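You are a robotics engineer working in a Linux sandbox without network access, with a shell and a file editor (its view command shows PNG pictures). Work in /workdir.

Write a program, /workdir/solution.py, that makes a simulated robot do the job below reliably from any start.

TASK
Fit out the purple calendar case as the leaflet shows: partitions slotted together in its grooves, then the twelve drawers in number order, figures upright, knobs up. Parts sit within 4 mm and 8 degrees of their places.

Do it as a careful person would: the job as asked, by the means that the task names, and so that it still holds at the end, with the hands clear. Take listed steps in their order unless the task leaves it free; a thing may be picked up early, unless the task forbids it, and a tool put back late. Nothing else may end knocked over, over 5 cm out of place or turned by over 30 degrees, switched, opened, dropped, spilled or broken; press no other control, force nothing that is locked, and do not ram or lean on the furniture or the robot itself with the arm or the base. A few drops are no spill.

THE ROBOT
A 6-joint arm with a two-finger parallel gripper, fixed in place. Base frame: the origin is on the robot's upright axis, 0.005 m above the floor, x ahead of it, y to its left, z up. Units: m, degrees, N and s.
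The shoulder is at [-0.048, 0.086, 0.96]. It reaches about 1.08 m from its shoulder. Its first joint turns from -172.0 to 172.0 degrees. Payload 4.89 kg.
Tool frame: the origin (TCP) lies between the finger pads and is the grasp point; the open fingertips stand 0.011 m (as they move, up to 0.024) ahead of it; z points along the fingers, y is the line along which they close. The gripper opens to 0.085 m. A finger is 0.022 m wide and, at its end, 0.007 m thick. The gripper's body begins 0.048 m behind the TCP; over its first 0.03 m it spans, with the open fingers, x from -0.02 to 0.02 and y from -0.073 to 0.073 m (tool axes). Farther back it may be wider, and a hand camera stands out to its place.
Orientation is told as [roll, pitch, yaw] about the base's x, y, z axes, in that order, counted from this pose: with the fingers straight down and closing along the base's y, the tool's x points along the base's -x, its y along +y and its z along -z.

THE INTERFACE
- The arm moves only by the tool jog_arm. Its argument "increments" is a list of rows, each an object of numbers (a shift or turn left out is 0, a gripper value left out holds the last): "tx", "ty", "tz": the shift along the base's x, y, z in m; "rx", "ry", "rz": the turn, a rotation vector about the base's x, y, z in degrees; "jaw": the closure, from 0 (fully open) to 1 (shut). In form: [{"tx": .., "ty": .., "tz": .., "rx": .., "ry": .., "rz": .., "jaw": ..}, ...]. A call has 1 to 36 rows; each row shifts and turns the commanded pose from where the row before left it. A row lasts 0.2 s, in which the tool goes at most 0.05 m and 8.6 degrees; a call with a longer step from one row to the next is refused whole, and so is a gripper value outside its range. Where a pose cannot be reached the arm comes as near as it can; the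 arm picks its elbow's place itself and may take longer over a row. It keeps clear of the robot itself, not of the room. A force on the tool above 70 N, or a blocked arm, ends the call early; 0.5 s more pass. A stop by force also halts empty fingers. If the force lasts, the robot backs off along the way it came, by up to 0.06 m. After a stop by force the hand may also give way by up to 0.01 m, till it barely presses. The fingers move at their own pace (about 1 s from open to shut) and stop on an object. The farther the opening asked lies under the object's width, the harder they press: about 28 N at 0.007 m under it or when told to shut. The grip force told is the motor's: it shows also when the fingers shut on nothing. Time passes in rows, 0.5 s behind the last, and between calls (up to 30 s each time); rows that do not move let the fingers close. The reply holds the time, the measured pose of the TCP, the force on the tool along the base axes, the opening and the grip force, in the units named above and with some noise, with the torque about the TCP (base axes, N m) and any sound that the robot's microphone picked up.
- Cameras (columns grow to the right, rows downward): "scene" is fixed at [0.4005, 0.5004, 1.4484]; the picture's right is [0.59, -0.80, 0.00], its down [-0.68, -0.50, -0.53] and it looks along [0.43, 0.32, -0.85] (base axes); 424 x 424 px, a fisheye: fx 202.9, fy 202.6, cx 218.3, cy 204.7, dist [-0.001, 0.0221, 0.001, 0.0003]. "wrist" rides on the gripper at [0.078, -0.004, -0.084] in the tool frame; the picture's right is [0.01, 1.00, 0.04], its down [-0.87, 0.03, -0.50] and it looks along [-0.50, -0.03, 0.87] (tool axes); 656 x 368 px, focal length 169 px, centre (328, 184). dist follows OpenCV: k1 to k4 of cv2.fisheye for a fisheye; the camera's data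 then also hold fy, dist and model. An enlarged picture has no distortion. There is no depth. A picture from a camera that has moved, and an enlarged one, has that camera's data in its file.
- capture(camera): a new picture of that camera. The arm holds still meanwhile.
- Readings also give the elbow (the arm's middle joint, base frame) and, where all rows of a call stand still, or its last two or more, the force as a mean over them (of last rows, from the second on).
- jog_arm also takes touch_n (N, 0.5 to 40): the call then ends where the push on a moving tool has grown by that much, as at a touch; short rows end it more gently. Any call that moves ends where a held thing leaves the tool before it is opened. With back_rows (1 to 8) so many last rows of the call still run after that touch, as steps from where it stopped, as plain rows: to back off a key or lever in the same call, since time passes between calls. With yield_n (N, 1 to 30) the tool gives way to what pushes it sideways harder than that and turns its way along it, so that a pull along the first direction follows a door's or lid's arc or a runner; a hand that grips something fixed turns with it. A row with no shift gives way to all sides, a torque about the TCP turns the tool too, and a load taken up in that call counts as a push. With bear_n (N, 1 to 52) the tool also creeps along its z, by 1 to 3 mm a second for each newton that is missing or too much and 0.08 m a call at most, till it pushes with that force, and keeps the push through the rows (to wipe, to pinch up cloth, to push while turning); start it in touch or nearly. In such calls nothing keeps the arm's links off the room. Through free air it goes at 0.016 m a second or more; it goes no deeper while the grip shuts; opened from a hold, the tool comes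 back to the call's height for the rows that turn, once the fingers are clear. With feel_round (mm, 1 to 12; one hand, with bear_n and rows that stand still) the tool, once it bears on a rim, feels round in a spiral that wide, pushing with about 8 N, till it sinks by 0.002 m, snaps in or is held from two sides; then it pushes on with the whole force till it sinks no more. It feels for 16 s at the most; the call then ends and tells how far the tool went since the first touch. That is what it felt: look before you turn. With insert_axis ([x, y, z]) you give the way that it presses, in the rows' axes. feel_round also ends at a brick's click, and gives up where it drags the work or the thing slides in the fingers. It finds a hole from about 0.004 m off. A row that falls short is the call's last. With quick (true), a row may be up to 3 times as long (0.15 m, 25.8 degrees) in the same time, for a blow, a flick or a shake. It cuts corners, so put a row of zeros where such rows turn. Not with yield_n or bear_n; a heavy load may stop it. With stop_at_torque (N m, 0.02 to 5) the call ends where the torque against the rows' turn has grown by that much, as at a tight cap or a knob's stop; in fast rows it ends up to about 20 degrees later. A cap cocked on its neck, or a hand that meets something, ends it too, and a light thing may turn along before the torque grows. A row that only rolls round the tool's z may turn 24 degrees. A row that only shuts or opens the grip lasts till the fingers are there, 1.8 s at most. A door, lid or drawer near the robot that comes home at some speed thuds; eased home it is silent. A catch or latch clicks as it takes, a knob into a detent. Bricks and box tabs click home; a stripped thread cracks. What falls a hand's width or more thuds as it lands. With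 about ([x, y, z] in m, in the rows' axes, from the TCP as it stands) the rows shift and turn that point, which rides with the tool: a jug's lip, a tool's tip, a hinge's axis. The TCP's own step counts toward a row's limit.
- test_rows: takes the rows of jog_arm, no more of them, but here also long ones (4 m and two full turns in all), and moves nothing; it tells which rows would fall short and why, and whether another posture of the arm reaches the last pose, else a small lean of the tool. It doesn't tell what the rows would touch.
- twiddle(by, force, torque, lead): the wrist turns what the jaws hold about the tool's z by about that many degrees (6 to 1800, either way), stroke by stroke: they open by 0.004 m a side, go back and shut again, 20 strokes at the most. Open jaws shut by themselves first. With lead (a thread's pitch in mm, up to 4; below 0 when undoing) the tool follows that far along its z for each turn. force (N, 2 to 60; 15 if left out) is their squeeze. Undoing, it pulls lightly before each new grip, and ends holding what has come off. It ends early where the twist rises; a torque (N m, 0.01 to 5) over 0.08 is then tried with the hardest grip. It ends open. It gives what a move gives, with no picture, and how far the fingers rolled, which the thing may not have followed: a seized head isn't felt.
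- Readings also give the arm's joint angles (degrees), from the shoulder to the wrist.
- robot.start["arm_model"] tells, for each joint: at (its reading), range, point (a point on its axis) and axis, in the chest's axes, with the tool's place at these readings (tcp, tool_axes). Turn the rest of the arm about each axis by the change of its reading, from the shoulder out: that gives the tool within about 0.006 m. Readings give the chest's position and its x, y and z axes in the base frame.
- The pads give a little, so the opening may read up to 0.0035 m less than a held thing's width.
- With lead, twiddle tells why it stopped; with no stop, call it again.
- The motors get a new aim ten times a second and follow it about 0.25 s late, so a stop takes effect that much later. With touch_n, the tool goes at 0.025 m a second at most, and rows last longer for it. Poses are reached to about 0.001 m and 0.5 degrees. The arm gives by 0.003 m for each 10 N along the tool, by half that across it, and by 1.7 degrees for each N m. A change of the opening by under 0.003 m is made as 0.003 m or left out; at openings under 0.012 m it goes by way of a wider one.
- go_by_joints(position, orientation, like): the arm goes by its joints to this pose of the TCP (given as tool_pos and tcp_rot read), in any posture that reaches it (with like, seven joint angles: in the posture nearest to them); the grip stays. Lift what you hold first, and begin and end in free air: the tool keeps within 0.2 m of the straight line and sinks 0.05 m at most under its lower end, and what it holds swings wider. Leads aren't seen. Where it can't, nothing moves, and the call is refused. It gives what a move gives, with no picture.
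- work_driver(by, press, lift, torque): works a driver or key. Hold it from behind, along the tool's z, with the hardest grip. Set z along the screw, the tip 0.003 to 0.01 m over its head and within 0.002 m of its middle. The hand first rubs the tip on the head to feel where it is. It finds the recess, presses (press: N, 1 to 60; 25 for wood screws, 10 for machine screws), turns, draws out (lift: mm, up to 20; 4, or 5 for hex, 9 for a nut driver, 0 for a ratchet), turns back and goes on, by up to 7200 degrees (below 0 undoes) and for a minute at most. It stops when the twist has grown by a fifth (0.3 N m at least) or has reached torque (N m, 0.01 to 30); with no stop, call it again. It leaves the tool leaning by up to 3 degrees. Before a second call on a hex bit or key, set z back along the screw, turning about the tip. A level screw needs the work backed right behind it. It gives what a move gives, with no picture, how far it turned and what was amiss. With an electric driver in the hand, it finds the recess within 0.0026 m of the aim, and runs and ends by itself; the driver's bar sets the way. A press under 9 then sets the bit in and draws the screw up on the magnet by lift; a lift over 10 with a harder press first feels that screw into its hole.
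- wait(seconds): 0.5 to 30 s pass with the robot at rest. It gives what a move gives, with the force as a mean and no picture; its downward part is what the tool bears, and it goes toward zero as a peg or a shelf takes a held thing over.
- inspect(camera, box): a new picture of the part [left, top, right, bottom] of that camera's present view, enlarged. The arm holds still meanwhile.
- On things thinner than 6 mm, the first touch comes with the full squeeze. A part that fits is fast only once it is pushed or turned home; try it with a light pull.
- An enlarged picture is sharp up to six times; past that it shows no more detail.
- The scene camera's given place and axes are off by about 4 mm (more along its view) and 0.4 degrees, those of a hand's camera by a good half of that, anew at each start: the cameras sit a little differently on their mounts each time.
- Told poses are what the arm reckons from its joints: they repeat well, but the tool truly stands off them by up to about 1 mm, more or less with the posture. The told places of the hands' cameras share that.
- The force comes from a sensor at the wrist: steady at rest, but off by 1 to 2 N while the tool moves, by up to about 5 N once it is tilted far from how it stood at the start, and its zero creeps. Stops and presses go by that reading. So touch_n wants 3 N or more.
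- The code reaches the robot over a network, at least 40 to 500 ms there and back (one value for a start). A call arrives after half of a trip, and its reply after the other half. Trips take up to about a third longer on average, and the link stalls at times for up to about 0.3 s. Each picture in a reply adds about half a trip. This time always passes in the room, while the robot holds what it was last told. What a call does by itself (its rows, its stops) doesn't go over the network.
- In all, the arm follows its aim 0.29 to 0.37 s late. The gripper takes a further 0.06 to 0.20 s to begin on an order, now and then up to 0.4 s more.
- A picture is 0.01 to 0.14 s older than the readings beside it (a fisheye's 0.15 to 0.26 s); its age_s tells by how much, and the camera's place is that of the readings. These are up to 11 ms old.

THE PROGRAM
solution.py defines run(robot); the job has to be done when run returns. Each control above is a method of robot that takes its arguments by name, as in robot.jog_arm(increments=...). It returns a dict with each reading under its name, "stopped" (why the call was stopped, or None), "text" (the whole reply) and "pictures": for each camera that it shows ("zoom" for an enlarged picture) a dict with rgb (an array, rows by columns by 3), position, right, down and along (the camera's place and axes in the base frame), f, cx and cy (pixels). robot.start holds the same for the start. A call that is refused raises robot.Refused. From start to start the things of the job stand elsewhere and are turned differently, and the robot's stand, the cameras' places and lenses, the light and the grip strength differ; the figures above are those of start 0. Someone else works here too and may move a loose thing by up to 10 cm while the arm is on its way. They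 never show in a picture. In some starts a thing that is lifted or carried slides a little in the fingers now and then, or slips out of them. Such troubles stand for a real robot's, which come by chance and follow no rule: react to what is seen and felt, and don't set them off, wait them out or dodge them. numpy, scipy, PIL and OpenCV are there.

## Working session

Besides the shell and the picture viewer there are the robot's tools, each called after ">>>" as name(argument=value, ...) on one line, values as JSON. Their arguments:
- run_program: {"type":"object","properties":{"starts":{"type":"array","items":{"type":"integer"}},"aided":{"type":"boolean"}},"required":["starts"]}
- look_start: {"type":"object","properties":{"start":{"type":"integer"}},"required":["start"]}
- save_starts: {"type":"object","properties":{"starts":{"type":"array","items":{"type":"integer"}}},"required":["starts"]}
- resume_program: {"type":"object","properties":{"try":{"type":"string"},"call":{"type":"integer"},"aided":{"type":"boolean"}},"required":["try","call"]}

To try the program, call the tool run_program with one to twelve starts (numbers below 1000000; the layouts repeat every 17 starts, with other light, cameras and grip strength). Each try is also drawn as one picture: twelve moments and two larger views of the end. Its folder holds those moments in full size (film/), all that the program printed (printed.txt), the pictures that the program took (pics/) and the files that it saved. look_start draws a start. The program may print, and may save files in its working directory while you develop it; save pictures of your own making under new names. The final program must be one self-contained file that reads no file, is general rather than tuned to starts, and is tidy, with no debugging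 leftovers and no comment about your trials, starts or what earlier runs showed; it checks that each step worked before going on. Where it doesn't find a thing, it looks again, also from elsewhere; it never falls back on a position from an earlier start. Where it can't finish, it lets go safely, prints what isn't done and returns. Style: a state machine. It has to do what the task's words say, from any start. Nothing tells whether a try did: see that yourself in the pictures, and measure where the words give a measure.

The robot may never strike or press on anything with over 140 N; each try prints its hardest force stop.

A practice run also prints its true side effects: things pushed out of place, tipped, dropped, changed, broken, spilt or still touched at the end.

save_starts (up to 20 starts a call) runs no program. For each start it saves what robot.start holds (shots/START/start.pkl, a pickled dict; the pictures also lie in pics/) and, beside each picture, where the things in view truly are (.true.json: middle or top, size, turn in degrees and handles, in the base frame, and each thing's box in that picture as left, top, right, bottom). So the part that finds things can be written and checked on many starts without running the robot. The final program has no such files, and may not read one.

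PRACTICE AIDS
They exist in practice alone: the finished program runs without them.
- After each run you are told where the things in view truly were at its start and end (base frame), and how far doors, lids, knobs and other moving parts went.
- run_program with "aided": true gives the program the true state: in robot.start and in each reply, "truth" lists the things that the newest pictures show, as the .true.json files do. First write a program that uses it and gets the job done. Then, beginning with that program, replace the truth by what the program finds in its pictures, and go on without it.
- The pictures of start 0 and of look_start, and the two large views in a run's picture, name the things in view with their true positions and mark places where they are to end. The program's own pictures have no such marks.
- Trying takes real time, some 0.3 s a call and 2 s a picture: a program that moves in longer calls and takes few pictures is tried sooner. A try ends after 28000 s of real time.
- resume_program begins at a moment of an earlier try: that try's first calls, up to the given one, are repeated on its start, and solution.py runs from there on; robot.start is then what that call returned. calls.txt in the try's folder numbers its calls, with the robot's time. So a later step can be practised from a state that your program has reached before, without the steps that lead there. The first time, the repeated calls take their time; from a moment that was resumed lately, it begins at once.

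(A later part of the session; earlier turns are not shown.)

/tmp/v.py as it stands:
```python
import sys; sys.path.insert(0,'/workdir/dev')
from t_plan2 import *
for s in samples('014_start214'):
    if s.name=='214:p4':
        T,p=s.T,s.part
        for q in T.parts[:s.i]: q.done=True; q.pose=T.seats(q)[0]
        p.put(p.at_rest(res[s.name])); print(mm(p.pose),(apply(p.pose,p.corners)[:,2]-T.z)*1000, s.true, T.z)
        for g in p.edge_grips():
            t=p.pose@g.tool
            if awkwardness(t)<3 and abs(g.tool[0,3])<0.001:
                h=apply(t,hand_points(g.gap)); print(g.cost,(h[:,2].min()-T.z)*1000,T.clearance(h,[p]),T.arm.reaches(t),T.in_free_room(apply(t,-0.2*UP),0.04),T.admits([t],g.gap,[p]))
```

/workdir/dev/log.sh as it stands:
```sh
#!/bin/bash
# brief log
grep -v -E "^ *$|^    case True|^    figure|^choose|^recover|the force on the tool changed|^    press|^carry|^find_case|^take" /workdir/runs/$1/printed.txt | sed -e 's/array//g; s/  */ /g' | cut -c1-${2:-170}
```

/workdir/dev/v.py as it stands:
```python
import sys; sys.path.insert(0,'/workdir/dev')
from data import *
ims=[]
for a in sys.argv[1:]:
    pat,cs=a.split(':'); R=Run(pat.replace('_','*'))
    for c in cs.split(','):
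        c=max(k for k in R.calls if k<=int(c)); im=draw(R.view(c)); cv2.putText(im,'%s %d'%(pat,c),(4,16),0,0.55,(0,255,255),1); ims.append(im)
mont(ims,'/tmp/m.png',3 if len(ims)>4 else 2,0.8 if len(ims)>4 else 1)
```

>>> run_program(starts=[213,214,216], aided=true)

```text
start 213: the program ran to its end; ended at 535 s after 297 calls; force stops 0; side effects: none; picture: runs/016_start213/film.png
truly, at the start (base frame, m): purple calendar case middle [0.697, 0.069, 0.753], turned -112.0 degrees; long partition middle [0.696, 0.409, 0.757], turned -123.0 degrees; long partition middle [0.732, 0.387, 0.757], turned -123.0 degrees; short partition middle [0.771, 0.37, 0.757], turned 57.0 degrees; short partition middle [0.807, 0.347, 0.757], turned 57.0 degrees; short partition middle [0.842, 0.324, 0.757], turned 57.0 degrees; day one drawer middle [0.819, 0.028, 0.758], turned 21.0 degrees; day two drawer middle [0.535, -0.341, 0.758], turned -13.0 degrees; day three drawer middle [0.499, -0.172, 0.758], turned -50.0 degrees; day four drawer middle [0.53, -0.037, 0.758], turned -161.0 degrees; day five drawer middle [0.738, -0.142, 0.758], turned -151.0 degrees; day six drawer middle [0.705, -0.208, 0.758], turned 135.0 degrees; day seven drawer middle [0.59, -0.218, 0.758], turned -141.0 degrees; day eight drawer middle [0.657, -0.384, 0.758], turned 137.0 degrees; day nine drawer middle [0.563, 0.068, 0.758], turned 71.0 degrees; day ten drawer middle [0.756, -0.386, 0.758], turned 176.0 degrees
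truly, at the end (base frame, m): purple calendar case middle [0.697, 0.069, 0.753], turned -112.0 degrees; long partition middle [0.719, 0.059, 0.755], turned -112.0 degrees; long partition middle [0.675, 0.078, 0.755], turned -112.0 degrees; short partition middle [0.772, 0.37, 0.757], turned 57.0 degrees; short partition middle [0.806, 0.347, 0.757], turned 57.0 degrees; short partition middle [0.715, 0.113, 0.755], turned -22.0 degrees; day one drawer middle [0.819, 0.028, 0.758], turned 21.0 degrees; day two drawer middle [0.535, -0.341, 0.758], turned -13.0 degrees; day three drawer middle [0.499, -0.172, 0.758], turned -50.0 degrees; day four drawer middle [0.53, -0.037, 0.758], turned -161.0 degrees; day five drawer middle [0.738, -0.142, 0.758], turned -151.0 degrees; day six drawer middle [0.705, -0.208, 0.758], turned 135.0 degrees; day seven drawer middle [0.59, -0.218, 0.758], turned -141.0 degrees; day eight drawer middle [0.657, -0.384, 0.758], turned 137.0 degrees; day nine drawer middle [0.563, 0.068, 0.758], turned 71.0 degrees; day ten drawer middle [0.756, -0.386, 0.758], turned 176.0 degrees

start 214: the program ran to its end; ended at 1256 s after 625 calls; force stops 0; side effects: none; picture: runs/016_start214/film.png
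truly, at the start (base frame, m): purple calendar case middle [0.693, 0.275, 0.772], turned 118.0 degrees; long partition middle [0.574, 0.601, 0.776], turned -110.0 degrees; long partition middle [0.616, 0.587, 0.776], turned -110.0 degrees; short partition middle [0.657, 0.572, 0.776], turned 70.0 degrees; short partition middle [0.698, 0.558, 0.776], turned 70.0 degrees; short partition middle [0.739, 0.543, 0.776], turned 70.0 degrees; day one drawer middle [0.749, 0.104, 0.777], turned -158.0 degrees; day two drawer middle [0.773, -0.074, 0.777], turned 77.0 degrees; day three drawer middle [0.991, -0.044, 0.777], turned 58.0 degrees; day four drawer middle [0.876, 0.284, 0.777], turned -118.0 degrees; day five drawer middle [0.914, 0.07, 0.777], turned 25.0 degrees; day six drawer middle [0.844, 0.182, 0.777], turned 92.0 degrees; day seven drawer middle [0.849, -0.012, 0.777], turned 91.0 degrees; day eight drawer middle [0.687, 0.02, 0.777], turned 69.0 degrees; day nine drawer middle [0.671, -0.086, 0.777], turned 179.0 degrees; day ten drawer middle [0.76, -0.152, 0.777], turned 47.0 degrees
truly, at the end (base frame, m): purple calendar case middle [0.704, 0.401, 0.797], turned 165.0 degrees; long partition middle [0.574, 0.602, 0.776], turned -110.0 degrees; long partition middle [0.695, 0.421, 0.808], turned 155.0 degrees; short partition middle [0.697, 0.424, 0.785], turned 4.0 degrees; short partition middle [0.697, 0.557, 0.776], turned 70.0 degrees; short partition middle [0.737, 0.54, 0.787], turned 70.0 degrees; day one drawer middle [0.749, 0.104, 0.777], turned -158.0 degrees; day two drawer middle [0.773, -0.074, 0.777], turned 77.0 degrees; day three drawer middle [0.991, -0.044, 0.777], turned 58.0 degrees; day four drawer middle [0.876, 0.284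, 0.777], turned -118.0 degrees; day five drawer middle [0.914, 0.07, 0.777], turned 25.0 degrees; day six drawer middle [0.844, 0.182, 0.777], turned 92.0 degrees; day seven drawer middle [0.849, -0.012, 0.777], turned 91.0 degrees; day eight drawer middle [0.687, 0.02, 0.777], turned 69.0 degrees; day nine drawer middle [0.671, -0.086, 0.777], turned 179.0 degrees; day ten drawer middle [0.76, -0.152, 0.777], turned 47.0 degrees

start 216: the program ran to its end; ended at 1636 s after 751 calls; force stops 0; side effects: none; picture: runs/016_start216/film.png
truly, at the start (base frame, m): purple calendar case middle [0.696, 0.103, 0.767], turned -104.0 degrees; long partition middle [0.623, 0.355, 0.771], turned -67.0 degrees; long partition middle [0.665, 0.373, 0.771], turned -67.0 degrees; short partition middle [0.708, 0.391, 0.771], turned -68.0 degrees; short partition middle [0.75, 0.409, 0.771], turned 113.0 degrees; short partition middle [0.792, 0.427, 0.771], turned 113.0 degrees; day one drawer middle [0.513, -0.106, 0.772], turned 93.0 degrees; day two drawer middle [0.554, -0.015, 0.772], turned 125.0 degrees; day three drawer middle [0.819, -0.201, 0.772], turned -16.0 degrees; day four drawer middle [0.675, -0.252, 0.772], turned 10.0 degrees; day five drawer middle [0.981, -0.213, 0.772], turned -120.0 degrees; day six drawer middle [0.575, -0.238, 0.772], turned -49.0 degrees; day seven drawer middle [0.556, 0.12, 0.772], turned -51.0 degrees; day eight drawer middle [0.517, -0.282, 0.772], turned -33.0 degrees; day nine drawer middle [0.671, -0.375, 0.772], turned 77.0 degrees; day ten drawer middle [0.715, -0.13, 0.772], turned 109.0 degrees
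truly, at the end (base frame, m): purple calendar case middle [0.695, 0.1, 0.767], turned -104.0 degrees; long partition middle [0.72, 0.094, 0.769], turned 76.0 degrees; long partition middle [0.67, 0.106, 0.769], turned 76.0 degrees; short partition middle [0.708, 0.391, 0.771], turned -67.0 degrees; short partition middle [0.75, 0.409, 0.771], turned 113.0 degrees; short partition middle [0.708, 0.151, 0.769], turned 166.0 degrees; day one drawer middle [0.513, -0.106, 0.772], turned 93.0 degrees; day two drawer middle [0.554, -0.015, 0.772], turned 125.0 degrees; day three drawer middle [0.819, -0.201, 0.772], turned -16.0 degrees; day four drawer middle [0.675, -0.252, 0.772], turned 10.0 degrees; day five drawer middle [0.981, -0.213, 0.772], turned -120.0 degrees; day six drawer middle [0.575, -0.238, 0.772], turned -49.0 degrees; day seven drawer middle [0.556, 0.12, 0.772], turned -51.0 degrees; day eight drawer middle [0.517, -0.282, 0.772], turned -33.0 degrees; day nine drawer middle [0.671, -0.375, 0.772], turned 77.0 degrees; day ten drawer middle [0.715, -0.13, 0.772], turned 109.0 degrees
```

```bash
cd /workdir
dev/log.sh 016_start214 | grep -v -E "refit|recover|^check|^ W|note_part" | cut -c1-120 | head -70
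```

```text
measure_case 2 16 (([692.78, 274.98, 795.52, 0. , 0. , 118.43]), np.float64(209.49444973360312), ([-1.95, 2.82, -1.08, 0
survey 16 38 
approach 38 41 CARRY firm c3 yaw71/-62 tilt0/0 lean0->0
!! DROP a long partition 4 19
CARRY: dropped
search 64 77 ('!!', (([619.88, 536.42, 769.36]), 90), [([0.62, 0.536, 0.77], -110.0, 90, [0.768, 0.771])])
approach 77 80 SET_DOWN body c5 yaw70/-17 tilt0/0 lean90->90
set_down 96 109 [-0.6 13.42 2.08 -0. -0.03 -0. ]
search 109 122 ('!!', (([688.42, 355.77, 796.95]), 90), [([0.688, 0.355, 0.797], 164.0, 90, [0.795, 0.798])])
approach 122 125 SET_DOWN scoop c62 yaw-16/-2 tilt45/0 lean90->0
TAKE: a long partition isn't between the fingers
search 135 148 ('!!', (([698.99, 373.07, 797.11]), 90), [([0.699, 0.373, 0.797], 150.0, 90, [0.795, 0.798])])
approach 148 151 SET_DOWN body c0 yaw-30/-2 tilt0/0 lean90->90
set_down 161 174 [ 0.64 -0.33 -0.1 0. 0.09 0. ]
search 174 187 ('!!', (([690.82, 357.42, 796.79]), 90), [([0.691, 0.357, 0.797], 178.0, 90, [0.795, 0.798])])
approach 187 190 SET_DOWN scoop c62 yaw-2/-2 tilt45/0 lean90->0
set_down 200 209 [-0.19 0.25 8.97 0.1 -0.14 0.06]
regrip 209 218 [0. 0. 0. 0. 0. 0.]
insert 222 229 [ 0.25 -0.13 27.08 0. 0. -0.1 ]
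CHECK: a long partition doesn't sit home
search 240 253 ('!!', (([715.76, 288.5 , 797.29]), 11), [([0.716, 0.288, 0.798], 118.0, 11, [0.76, 0.836])])
approach 253 256 SET_DOWN firm c3 yaw-62/-17 tilt11/0 lean11->0
set_down 270 279 [-0.18 -0.7 -0.62 -0.2 -0.31 -0.18]
regrip 279 288 [0.1 0. 0. 0. 0. 0. ]
insert 292 302 [ 0.2 0.36 23.46 0. 0. 0.04]
CHECK: a long partition doesn't sit home
search 313 416 ('!!', False, [([0.715, 0.288, 0.793], 118.0, 6, [0.762, 0.823])])
SEARCH: a long partition isn't in view
search 416 429 ('!!', (([715.18, 287.75, 792.13]), 6), [([0.715, 0.288, 0.793], 118.0, 6, [0.762, 0.823])])
approach 429 432 SET_DOWN firm c2 yaw-62/-17 tilt6/0 lean6->0
set_down 442 451 [-0.27 0.68 -2.24 0. 0.01 0.03]
regrip 451 457 [0. 0. 0. 0. 0. 0.]
REGRIP: a long partition isn't between the fingers
search 458 541 ('!!', (([702.13, 353.87, 794.42]), 5), [([0.703, 0.354, 0.795], 163.0, 5, [0.764, 0.825])])
approach 541 544 SET_DOWN firm c1 yaw-17/13 tilt5/0 lean5->0
set_down 554 563 [-0.4 0.41 -0.68 -0.1 0.12 0.39]
regrip 563 569 [0. 0. 0. 0. 0. 0.]
REGRIP: a long partition isn't between the fingers
 [call 570 stopped in row 3: the held thing left the tool; the commande [0.8, -0.8, -3.3] [0.07, 0.13, -0.01] 0.0 ]
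RECOVER: stopped in row 3: the held thing left the tool; the commanded pose is now the measured one
search 570 583 ('!!', (([658.59, 398.15, 796.57]), 5), [([0.658, 0.398, 0.797], -167.0, 5, [0.766, 0.827])])
approach 583 586 SET_DOWN firm c1 yaw13/-17 tilt5/0 lean5->0
set_down 596 605 [-1.54 0.52 37.86 -0.4 -0.29 0.08]
regrip 605 611 [0. 0. 0. 0. 0. 0.]
REGRIP: a long partition isn't between the fingers
search 612 618 ('!!', False, [([0.695, 0.421, 0.808], 155.0, 75, [0.772, 0.844])])
SEARCH: the case isn't where it was
search 618 624 ('!!', False, [([0.695, 0.421, 0.808], 155.0, 75, [0.772, 0.844])])
SEARCH: the case isn't where it was
give_up 624 624 
withdraw 624 625 
Not done: a long partition, a long partition, a short partition, a short partition, a short partition, drawer 1, drawer 
```

```bash
cd /workdir && dev/log.sh 016_start214 | grep -E "^ W (12[5-9]|13[0-5]|19[0-9]|20[0-9]|21[0-9]|44[5-9]|45[0-9]) " | tr -d '[](),' | cut -c1-150; python3 dev/v.py 016_214:125,190,218,221,222,231,246,291,319
```

```text
 W 126 take 678.1 319.3 826.1 44.7 -0.3 -16.3 -2.4 0.7 1.1 0.0281 0.688 0.355 0.797 164.0 90 0.795 0.798 0.693 0.275
 W 128 take 682.8 335.4 810.2 44.6 -0.5 -16.4 -2.2 -2.9 3.8 0.0281 0.698 0.372 0.797 150.0 90 0.795 0.798 0.693 0.275
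 W 130 take 686. 346.7 831.4 44.7 -0.3 -16.3 -1.9 0.0 -0.5 0.0281 0.699 0.373 0.797 150.0 90 0.795 0.798 0.693 0.276
 W 132 take 686. 346.6 831.3 44.7 -0.3 -16.3 -1.8 0.0 -0.5 0.0 0.699 0.373 0.797 150.0 90 0.795 0.798 0.693 0.276
 W 191 take 689.8 319.6 825.5 45.0 -0.1 -1.9 -1.8 0.8 0.4 0.0285 0.691 0.357 0.797 178.0 90 0.795 0.798 0.693 0.276
 W 193 take 689.9 319.7 826.8 45.0 -0.1 -2.0 -1.8 0.2 -0.1 0.0285 0.691 0.357 0.797 178.0 90 0.795 0.798 0.693 0.276
 W 195 take 690.8 337. 808.8 45.0 -0.1 -2.0 -1.6 0.3 -0.4 0.0285 0.691 0.357 0.797 178.0 90 0.795 0.798 0.693 0.276
 W 197 take 690.9 348.1 831.2 45.0 -0.1 -1.9 -1.4 0.8 -1.4 0.0285 0.691 0.368 0.805 179.0 68 0.795 0.814 0.693 0.276
 W 199 take 691.3 348.1 831.9 45.3 -0.2 -1.5 -1.3 1.6 2.0 0.0039 0.692 0.375 0.809 179.0 55 0.795 0.822 0.693 0.276
 W 201 set_down 691. 348.2 851.8 45.0 -0.1 -1.5 -1.9 1.0 -1.6 0.0027 0.691 0.374 0.826 179.0 46 0.81 0.842 0.693 0.276
 W 203 set_down 686.3 358.7 882.8 0.1 -0.2 -1.7 0.8 -1.3 -1.8 0.0027 0.686 0.359 0.847 178.0 1 0.826 0.868 0.693 0.276
 W 206 set_down 686.3 358.7 882.8 0.1 -0.2 -1.7 0.9 -1.2 -2.0 0.0027 0.686 0.359 0.847 178.0 1 0.826 0.868 0.693 0.276
 W 208 set_down 686.3 359. 852.7 0.1 -0.2 -1.7 2.0 -0.3 -0.1 0.0027 0.686 0.359 0.816 178.0 0 0.795 0.838 0.693 0.276
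 W 210 regrip 686.2 358.9 852.8 0.1 -0.2 -1.7 1.6 -0.6 -0.9 0.0082 0.686 0.359 0.816 178.0 1 0.795 0.838 0.693 0.276
 W 212 regrip 671.1 358.3 843.8 0.1 -0.2 -1.7 2.4 -0.8 -0.7 0.0082 0.686 0.359 0.817 178.0 1 0.795 0.838 0.693 0.276
 W 214 regrip 671.3 358.3 844.1 -0.1 0.2 -1.7 2.1 -0.6 -0.6 0.0027 0.686 0.358 0.817 178.0 0 0.795 0.838 0.693 0.276
 W 216 regrip 636.6 359.8 869.5 -0.1 0.3 -1.7 1.6 -0.2 -2.1 0.0027 0.651 0.359 0.842 178.0 0 0.82 0.863 0.693 0.276
 W 445 set_down 684.7 357. 882.4 0.0 -0.6 -17.1 1.7 -1.1 -4.9 0.0027 0.698 0.353 0.856 163.0 1 0.834 0.877 0.693 0.33
 W 448 set_down 684.7 357. 882.4 0.0 -0.6 -17.1 1.8 -1.2 -4.9 0.0027 0.698 0.353 0.856 163.0 1 0.834 0.877 0.693 0.33
 W 450 set_down 684.5 357.4 841.6 0.0 -0.6 -17.1 1.5 -0.4 -5.4 0.0027 0.698 0.353 0.815 163.0 1 0.794 0.836 0.693 0.33
 W 452 regrip 684.8 356.5 841.8 0.0 -0.6 -17.1 1.2 -0.5 -2.1 0.0082 0.703 0.354 0.795 163.0 5 0.764 0.825 0.695 0.33
 W 454 regrip 684.7 357.3 842.9 -0.3 -0.2 -17.1 1.7 -0.8 -2.0 0.0082 0.703 0.354 0.795 163.0 5 0.764 0.825 0.695 0.33
 W 456 regrip 684.7 357.3 842.8 -0.3 -0.2 -16.6 1.4 -0.7 -1.9 0.0 0.703 0.354 0.795 163.0 5 0.764 0.825 0.695 0.33
```

View /tmp/m.png

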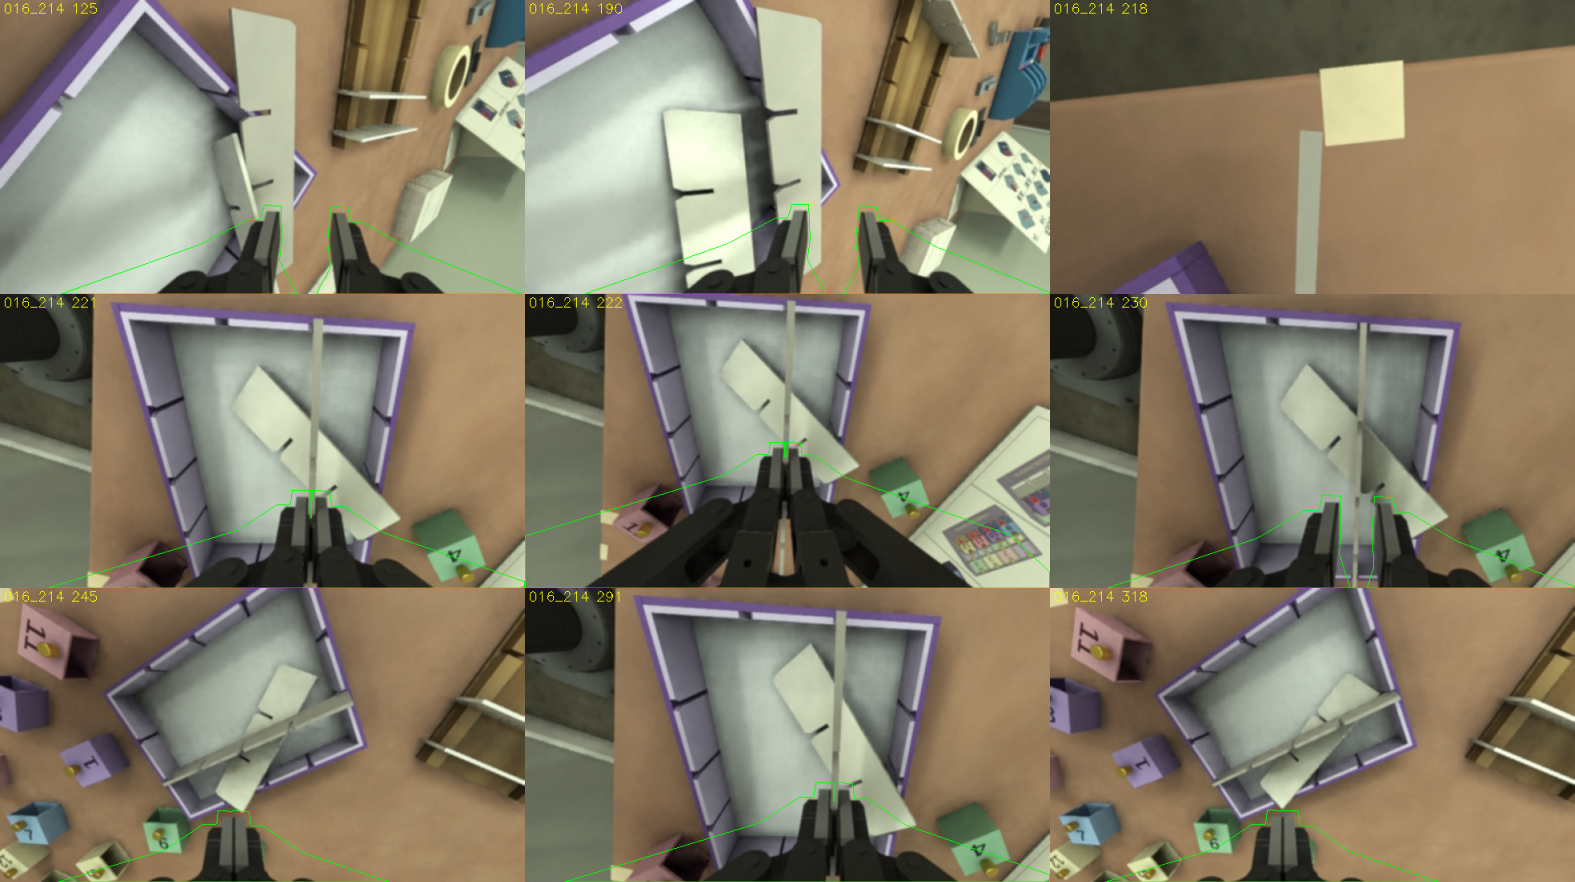

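```bash
cd /workdir && dev/log.sh 016_start216 | grep -v -E "refit|recover|^check|^ W|^CARRY: dr|^measure|^survey" | tr -d '[](),' | cut -c1-110 | head -90; dev/log.sh 016_start213 | grep -E "^[A-Z]|^approach" | cut -c1-100
```

```text
approach 38 41 CARRY firm c3 yaw-67/76 tilt0/0 lean0->0
!! DROP a long partition 6 20
 note_part 0.89 680.0 298.0 779.0
search 60 73 '!!' 679.67 298.21 778.82 66 0.679 0.298 0.779 -39.0 66 0.742 0.816
approach 73 76 SET_DOWN body c20 yaw-36/1 tilt29/0 lean66->90
set_down 92 105  1.72 0.12 0.81 0. -0.5 0. 
 note_part 0.82 677.0 186.0 793.0
search 105 118 '!!' 677.36 185.7  793.26 90 0.677 0.185 0.793 2.0 90 0.792 0.795
approach 118 121 SET_DOWN scoop c62 yaw2/16 tilt45/0 lean90->0
set_down 137 146  0.51 -0.07 8.95 0.3 0.15 -0.12
regrip 146 155 0.5 0. 0. 0. 0. 0. 
insert 159 165 -0.2 0.02 0.28 0. 0. 0.13
approach 173 176 CARRY firm c3 yaw-67/76 tilt0/0 lean0->0
!! DROP a long partition 5 20
 note_part 0.82 641.0 266.0 755.0
search 197 210 '!!' 640.86 266.37 755.36 122 0.64 0.266 0.756 -20.0 123 0.743 0.769
approach 210 213 DRAG tip c0 yaw-0/-0 tilt0/0 lean122->122
drag 213 218 
 note_part 0.84 621.0 262.0 744.0
search 218 231 '!!' 620.65 262.2  744.03 90 0.62 0.262 0.744 -12.0 90 0.743 0.746
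approach 231 234 SET_DOWN body c8 yaw-12/-29 tilt0/0 lean90->90
set_down 242 255  0.26 0.21 -0.03 0. 0.06 -0. 
 note_part 0.88 714.0 177.0 793.0
search 255 268 '!!' 713.92 177.05 793.25 90 0.714 0.177 0.793 -29.0 90 0.792 0.795
approach 268 271 SET_DOWN scoop c74 yaw-29/16 tilt45/0 lean90->0
TAKE: a long partition isn't between the fingers
 note_part 0.87 720.0 190.0 793.0
search 289 302 '!!' 719.58 189.54 793.13 90 0.719 0.189 0.793 -23.0 90 0.792 0.795
approach 302 305 SET_DOWN body c0 yaw-23/1 tilt0/0 lean90->90
set_down 315 328  1.42 -3.82 1.68 -0. -0.07 0. 
 note_part 0.85 713.0 175.0 793.0
search 328 341 '!!' 712.77 175.29 793.37 90 0.712 0.175 0.793 1.0 90 0.792 0.795
approach 341 344 SET_DOWN scoop c62 yaw1/16 tilt45/0 lean90->0
TAKE: a long partition isn't between the fingers
 note_part 0.85 713.0 192.0 793.0
search 358 371 '!!' 712.74 192.28 793.26 90 0.712 0.192 0.793 1.0 90 0.792 0.795
approach 371 374 SET_DOWN body c0 yaw1/1 tilt0/0 lean90->90
set_down 388 401  1.43 -4.65 0.55 0. 0.02 0. 
 note_part 0.85 712.0 175.0 793.0
search 401 414 '!!' 712.06 174.83 793.38 90 0.712 0.174 0.793 1.0 90 0.792 0.795
approach 414 417 SET_DOWN scoop c68 yaw1/16 tilt45/0 lean90->0
set_down 429 438  0.59 0.14 17.33 -0.2 -0.03 0.08
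regrip 438 447 2.2 0. 0. 0. 0. 0. 
insert 451 454  0.14 0.53 40.35 0.3 -0. -0.02
INSERT: a long partition caught on an edge
set_down 454 463  0.33 0.26 0.12 -0.5 0.1 -0.31
regrip 463 472 0.9 0. 0. 0. 0. 0. 
insert 476 481 -0.08 0.08 2.6 0. 0. 0.02
approach 489 492 CARRY firm c1 yaw-67/-14 tilt0/0 lean0->0
!! DROP a short partition 4 10
 note_part 0.89 772.0 297.0 758.0
search 517 530 '!!' 772.42 297.45 757.69 89 0.772 0.297 0.757 113.0 90 0.743 0.772
approach 530 533 SET_DOWN body c3 yaw-66/1 tilt9/0 lean89->90
set_down 549 562  0.05 4.11 0.07 -0. -0.11 -0. 
 note_part 0.94 714.0 175.0 794.0
search 562 575 '!!' 714.14 174.88 794.02 90 0.714 0.174 0.793 -179.0 90 0.792 0.795
approach 575 578 SET_DOWN scoop c94 yaw-10/16 tilt57/20 lean90->0
APPROACH: a short partition isn't where it was
 note_part 0.94 714.0 175.0 794.0
search 578 591 '!!' 714.21 174.93 794.03 90 0.714 0.174 0.793 -179.0 90 0.792 0.795
approach 591 594 SET_DOWN scoop c94 yaw-10/16 tilt57/20 lean90->0
APPROACH: a short partition isn't where it was
 note_part 0.93 714.0 175.0 794.0
search 594 607 '!!' 714.09 175.07 793.9  90 0.714 0.174 0.793 -179.0 90 0.792 0.795
approach 607 610 SET_DOWN scoop c94 yaw-10/16 tilt57/20 lean90->0
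APPROACH: a short partition isn't where it was
 note_part 0.93 714.0 175.0 794.0
search 610 623 '!!' 714.21 174.92 793.95 90 0.714 0.174 0.793 -179.0 90 0.792 0.795
approach 623 626 SET_DOWN scoop c94 yaw-10/16 tilt57/20 lean90->0
APPROACH: a short partition isn't where it was
 note_part 0.94 714.0 175.0 794.0
search 626 639 '!!' 714.1  174.76 794.08 90 0.714 0.174 0.793 -179.0 90 0.792 0.795
approach 639 642 SET_DOWN scoop c94 yaw-10/16 tilt57/20 lean90->0
APPROACH: a short partition isn't where it was
 note_part 0.94 714.0 175.0 794.0
search 642 655 '!!' 714.1  174.99 794.07 90 0.714 0.174 0.793 -179.0 90 0.792 0.795
approach 655 658 SET_DOWN body c0 yaw1/1 tilt0/0 lean90->90
set_down 666 679 -0.22 -0.45 0.01 0. 0.2 -0. 
 note_part 0.94 714.0 175.0 794.0
search 679 692 '!!' 713.64 174.98 794.06 90 0.714 0.174 0.793 -179.0 90 0.792 0.795
approach 692 695 SET_DOWN scoop c83 yaw-7/16 tilt48/20 lean90->0
set_down 711 720  0.7 -0.31 17.16 0.09 0.1 -0.17
regrip 720 729 2. 0. 0. 0. 0. 0.
insert 733 742 -0.38 0.63 -0.05 0. 0. 0.37
withdraw 750 751 
Not done: a short partition a short partition drawer 1 drawer 2 drawer 3 drawer 4 drawer 5 drawer 6 drawer 7 d
approach 38 41 CARRY firm c2 yaw57/68 tilt0/0 lean0->0
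CARRY: dropped
approach 75 78 SET_DOWN firm c3 yaw62/8 tilt10/0 lean10->0
REGRIP: the end of a long partition isn't in view
approach 127 130 CARRY firm c2 yaw58/68 tilt0/0 lean0->0
CARRY: dropped
approach 162 165 SET_DOWN firm c33 yaw63/8 tilt45/0 lean45->0
REGRIP: the end of a long partition isn't in view
approach 218 221 CARRY firm c1 yaw57/-22 tilt0/0 lean0->0
CARRY: dropped
approach 259 262 CARRY firm c1 yaw55/-22 tilt0/0 lean0->0
Not done: a short partition, a short partition, drawer 1, drawer 2, drawer 3, drawer 4, drawer 5, dr
```

```bash
cd /workdir && ls && wc -l src/*
```

```text
build.py
dev
mont.py
pics
runs
shots
show.py
solution.py
src
start0
  169 src/10_head.py
  106 src/20_arm.py
  140 src/30_eye.py
  160 src/40_fit.py
  174 src/50_find.py
   48 src/55_lost.py
  270 src/60_parts.py
  225 src/70_table.py
  458 src/80_job.py
 1750 total
```

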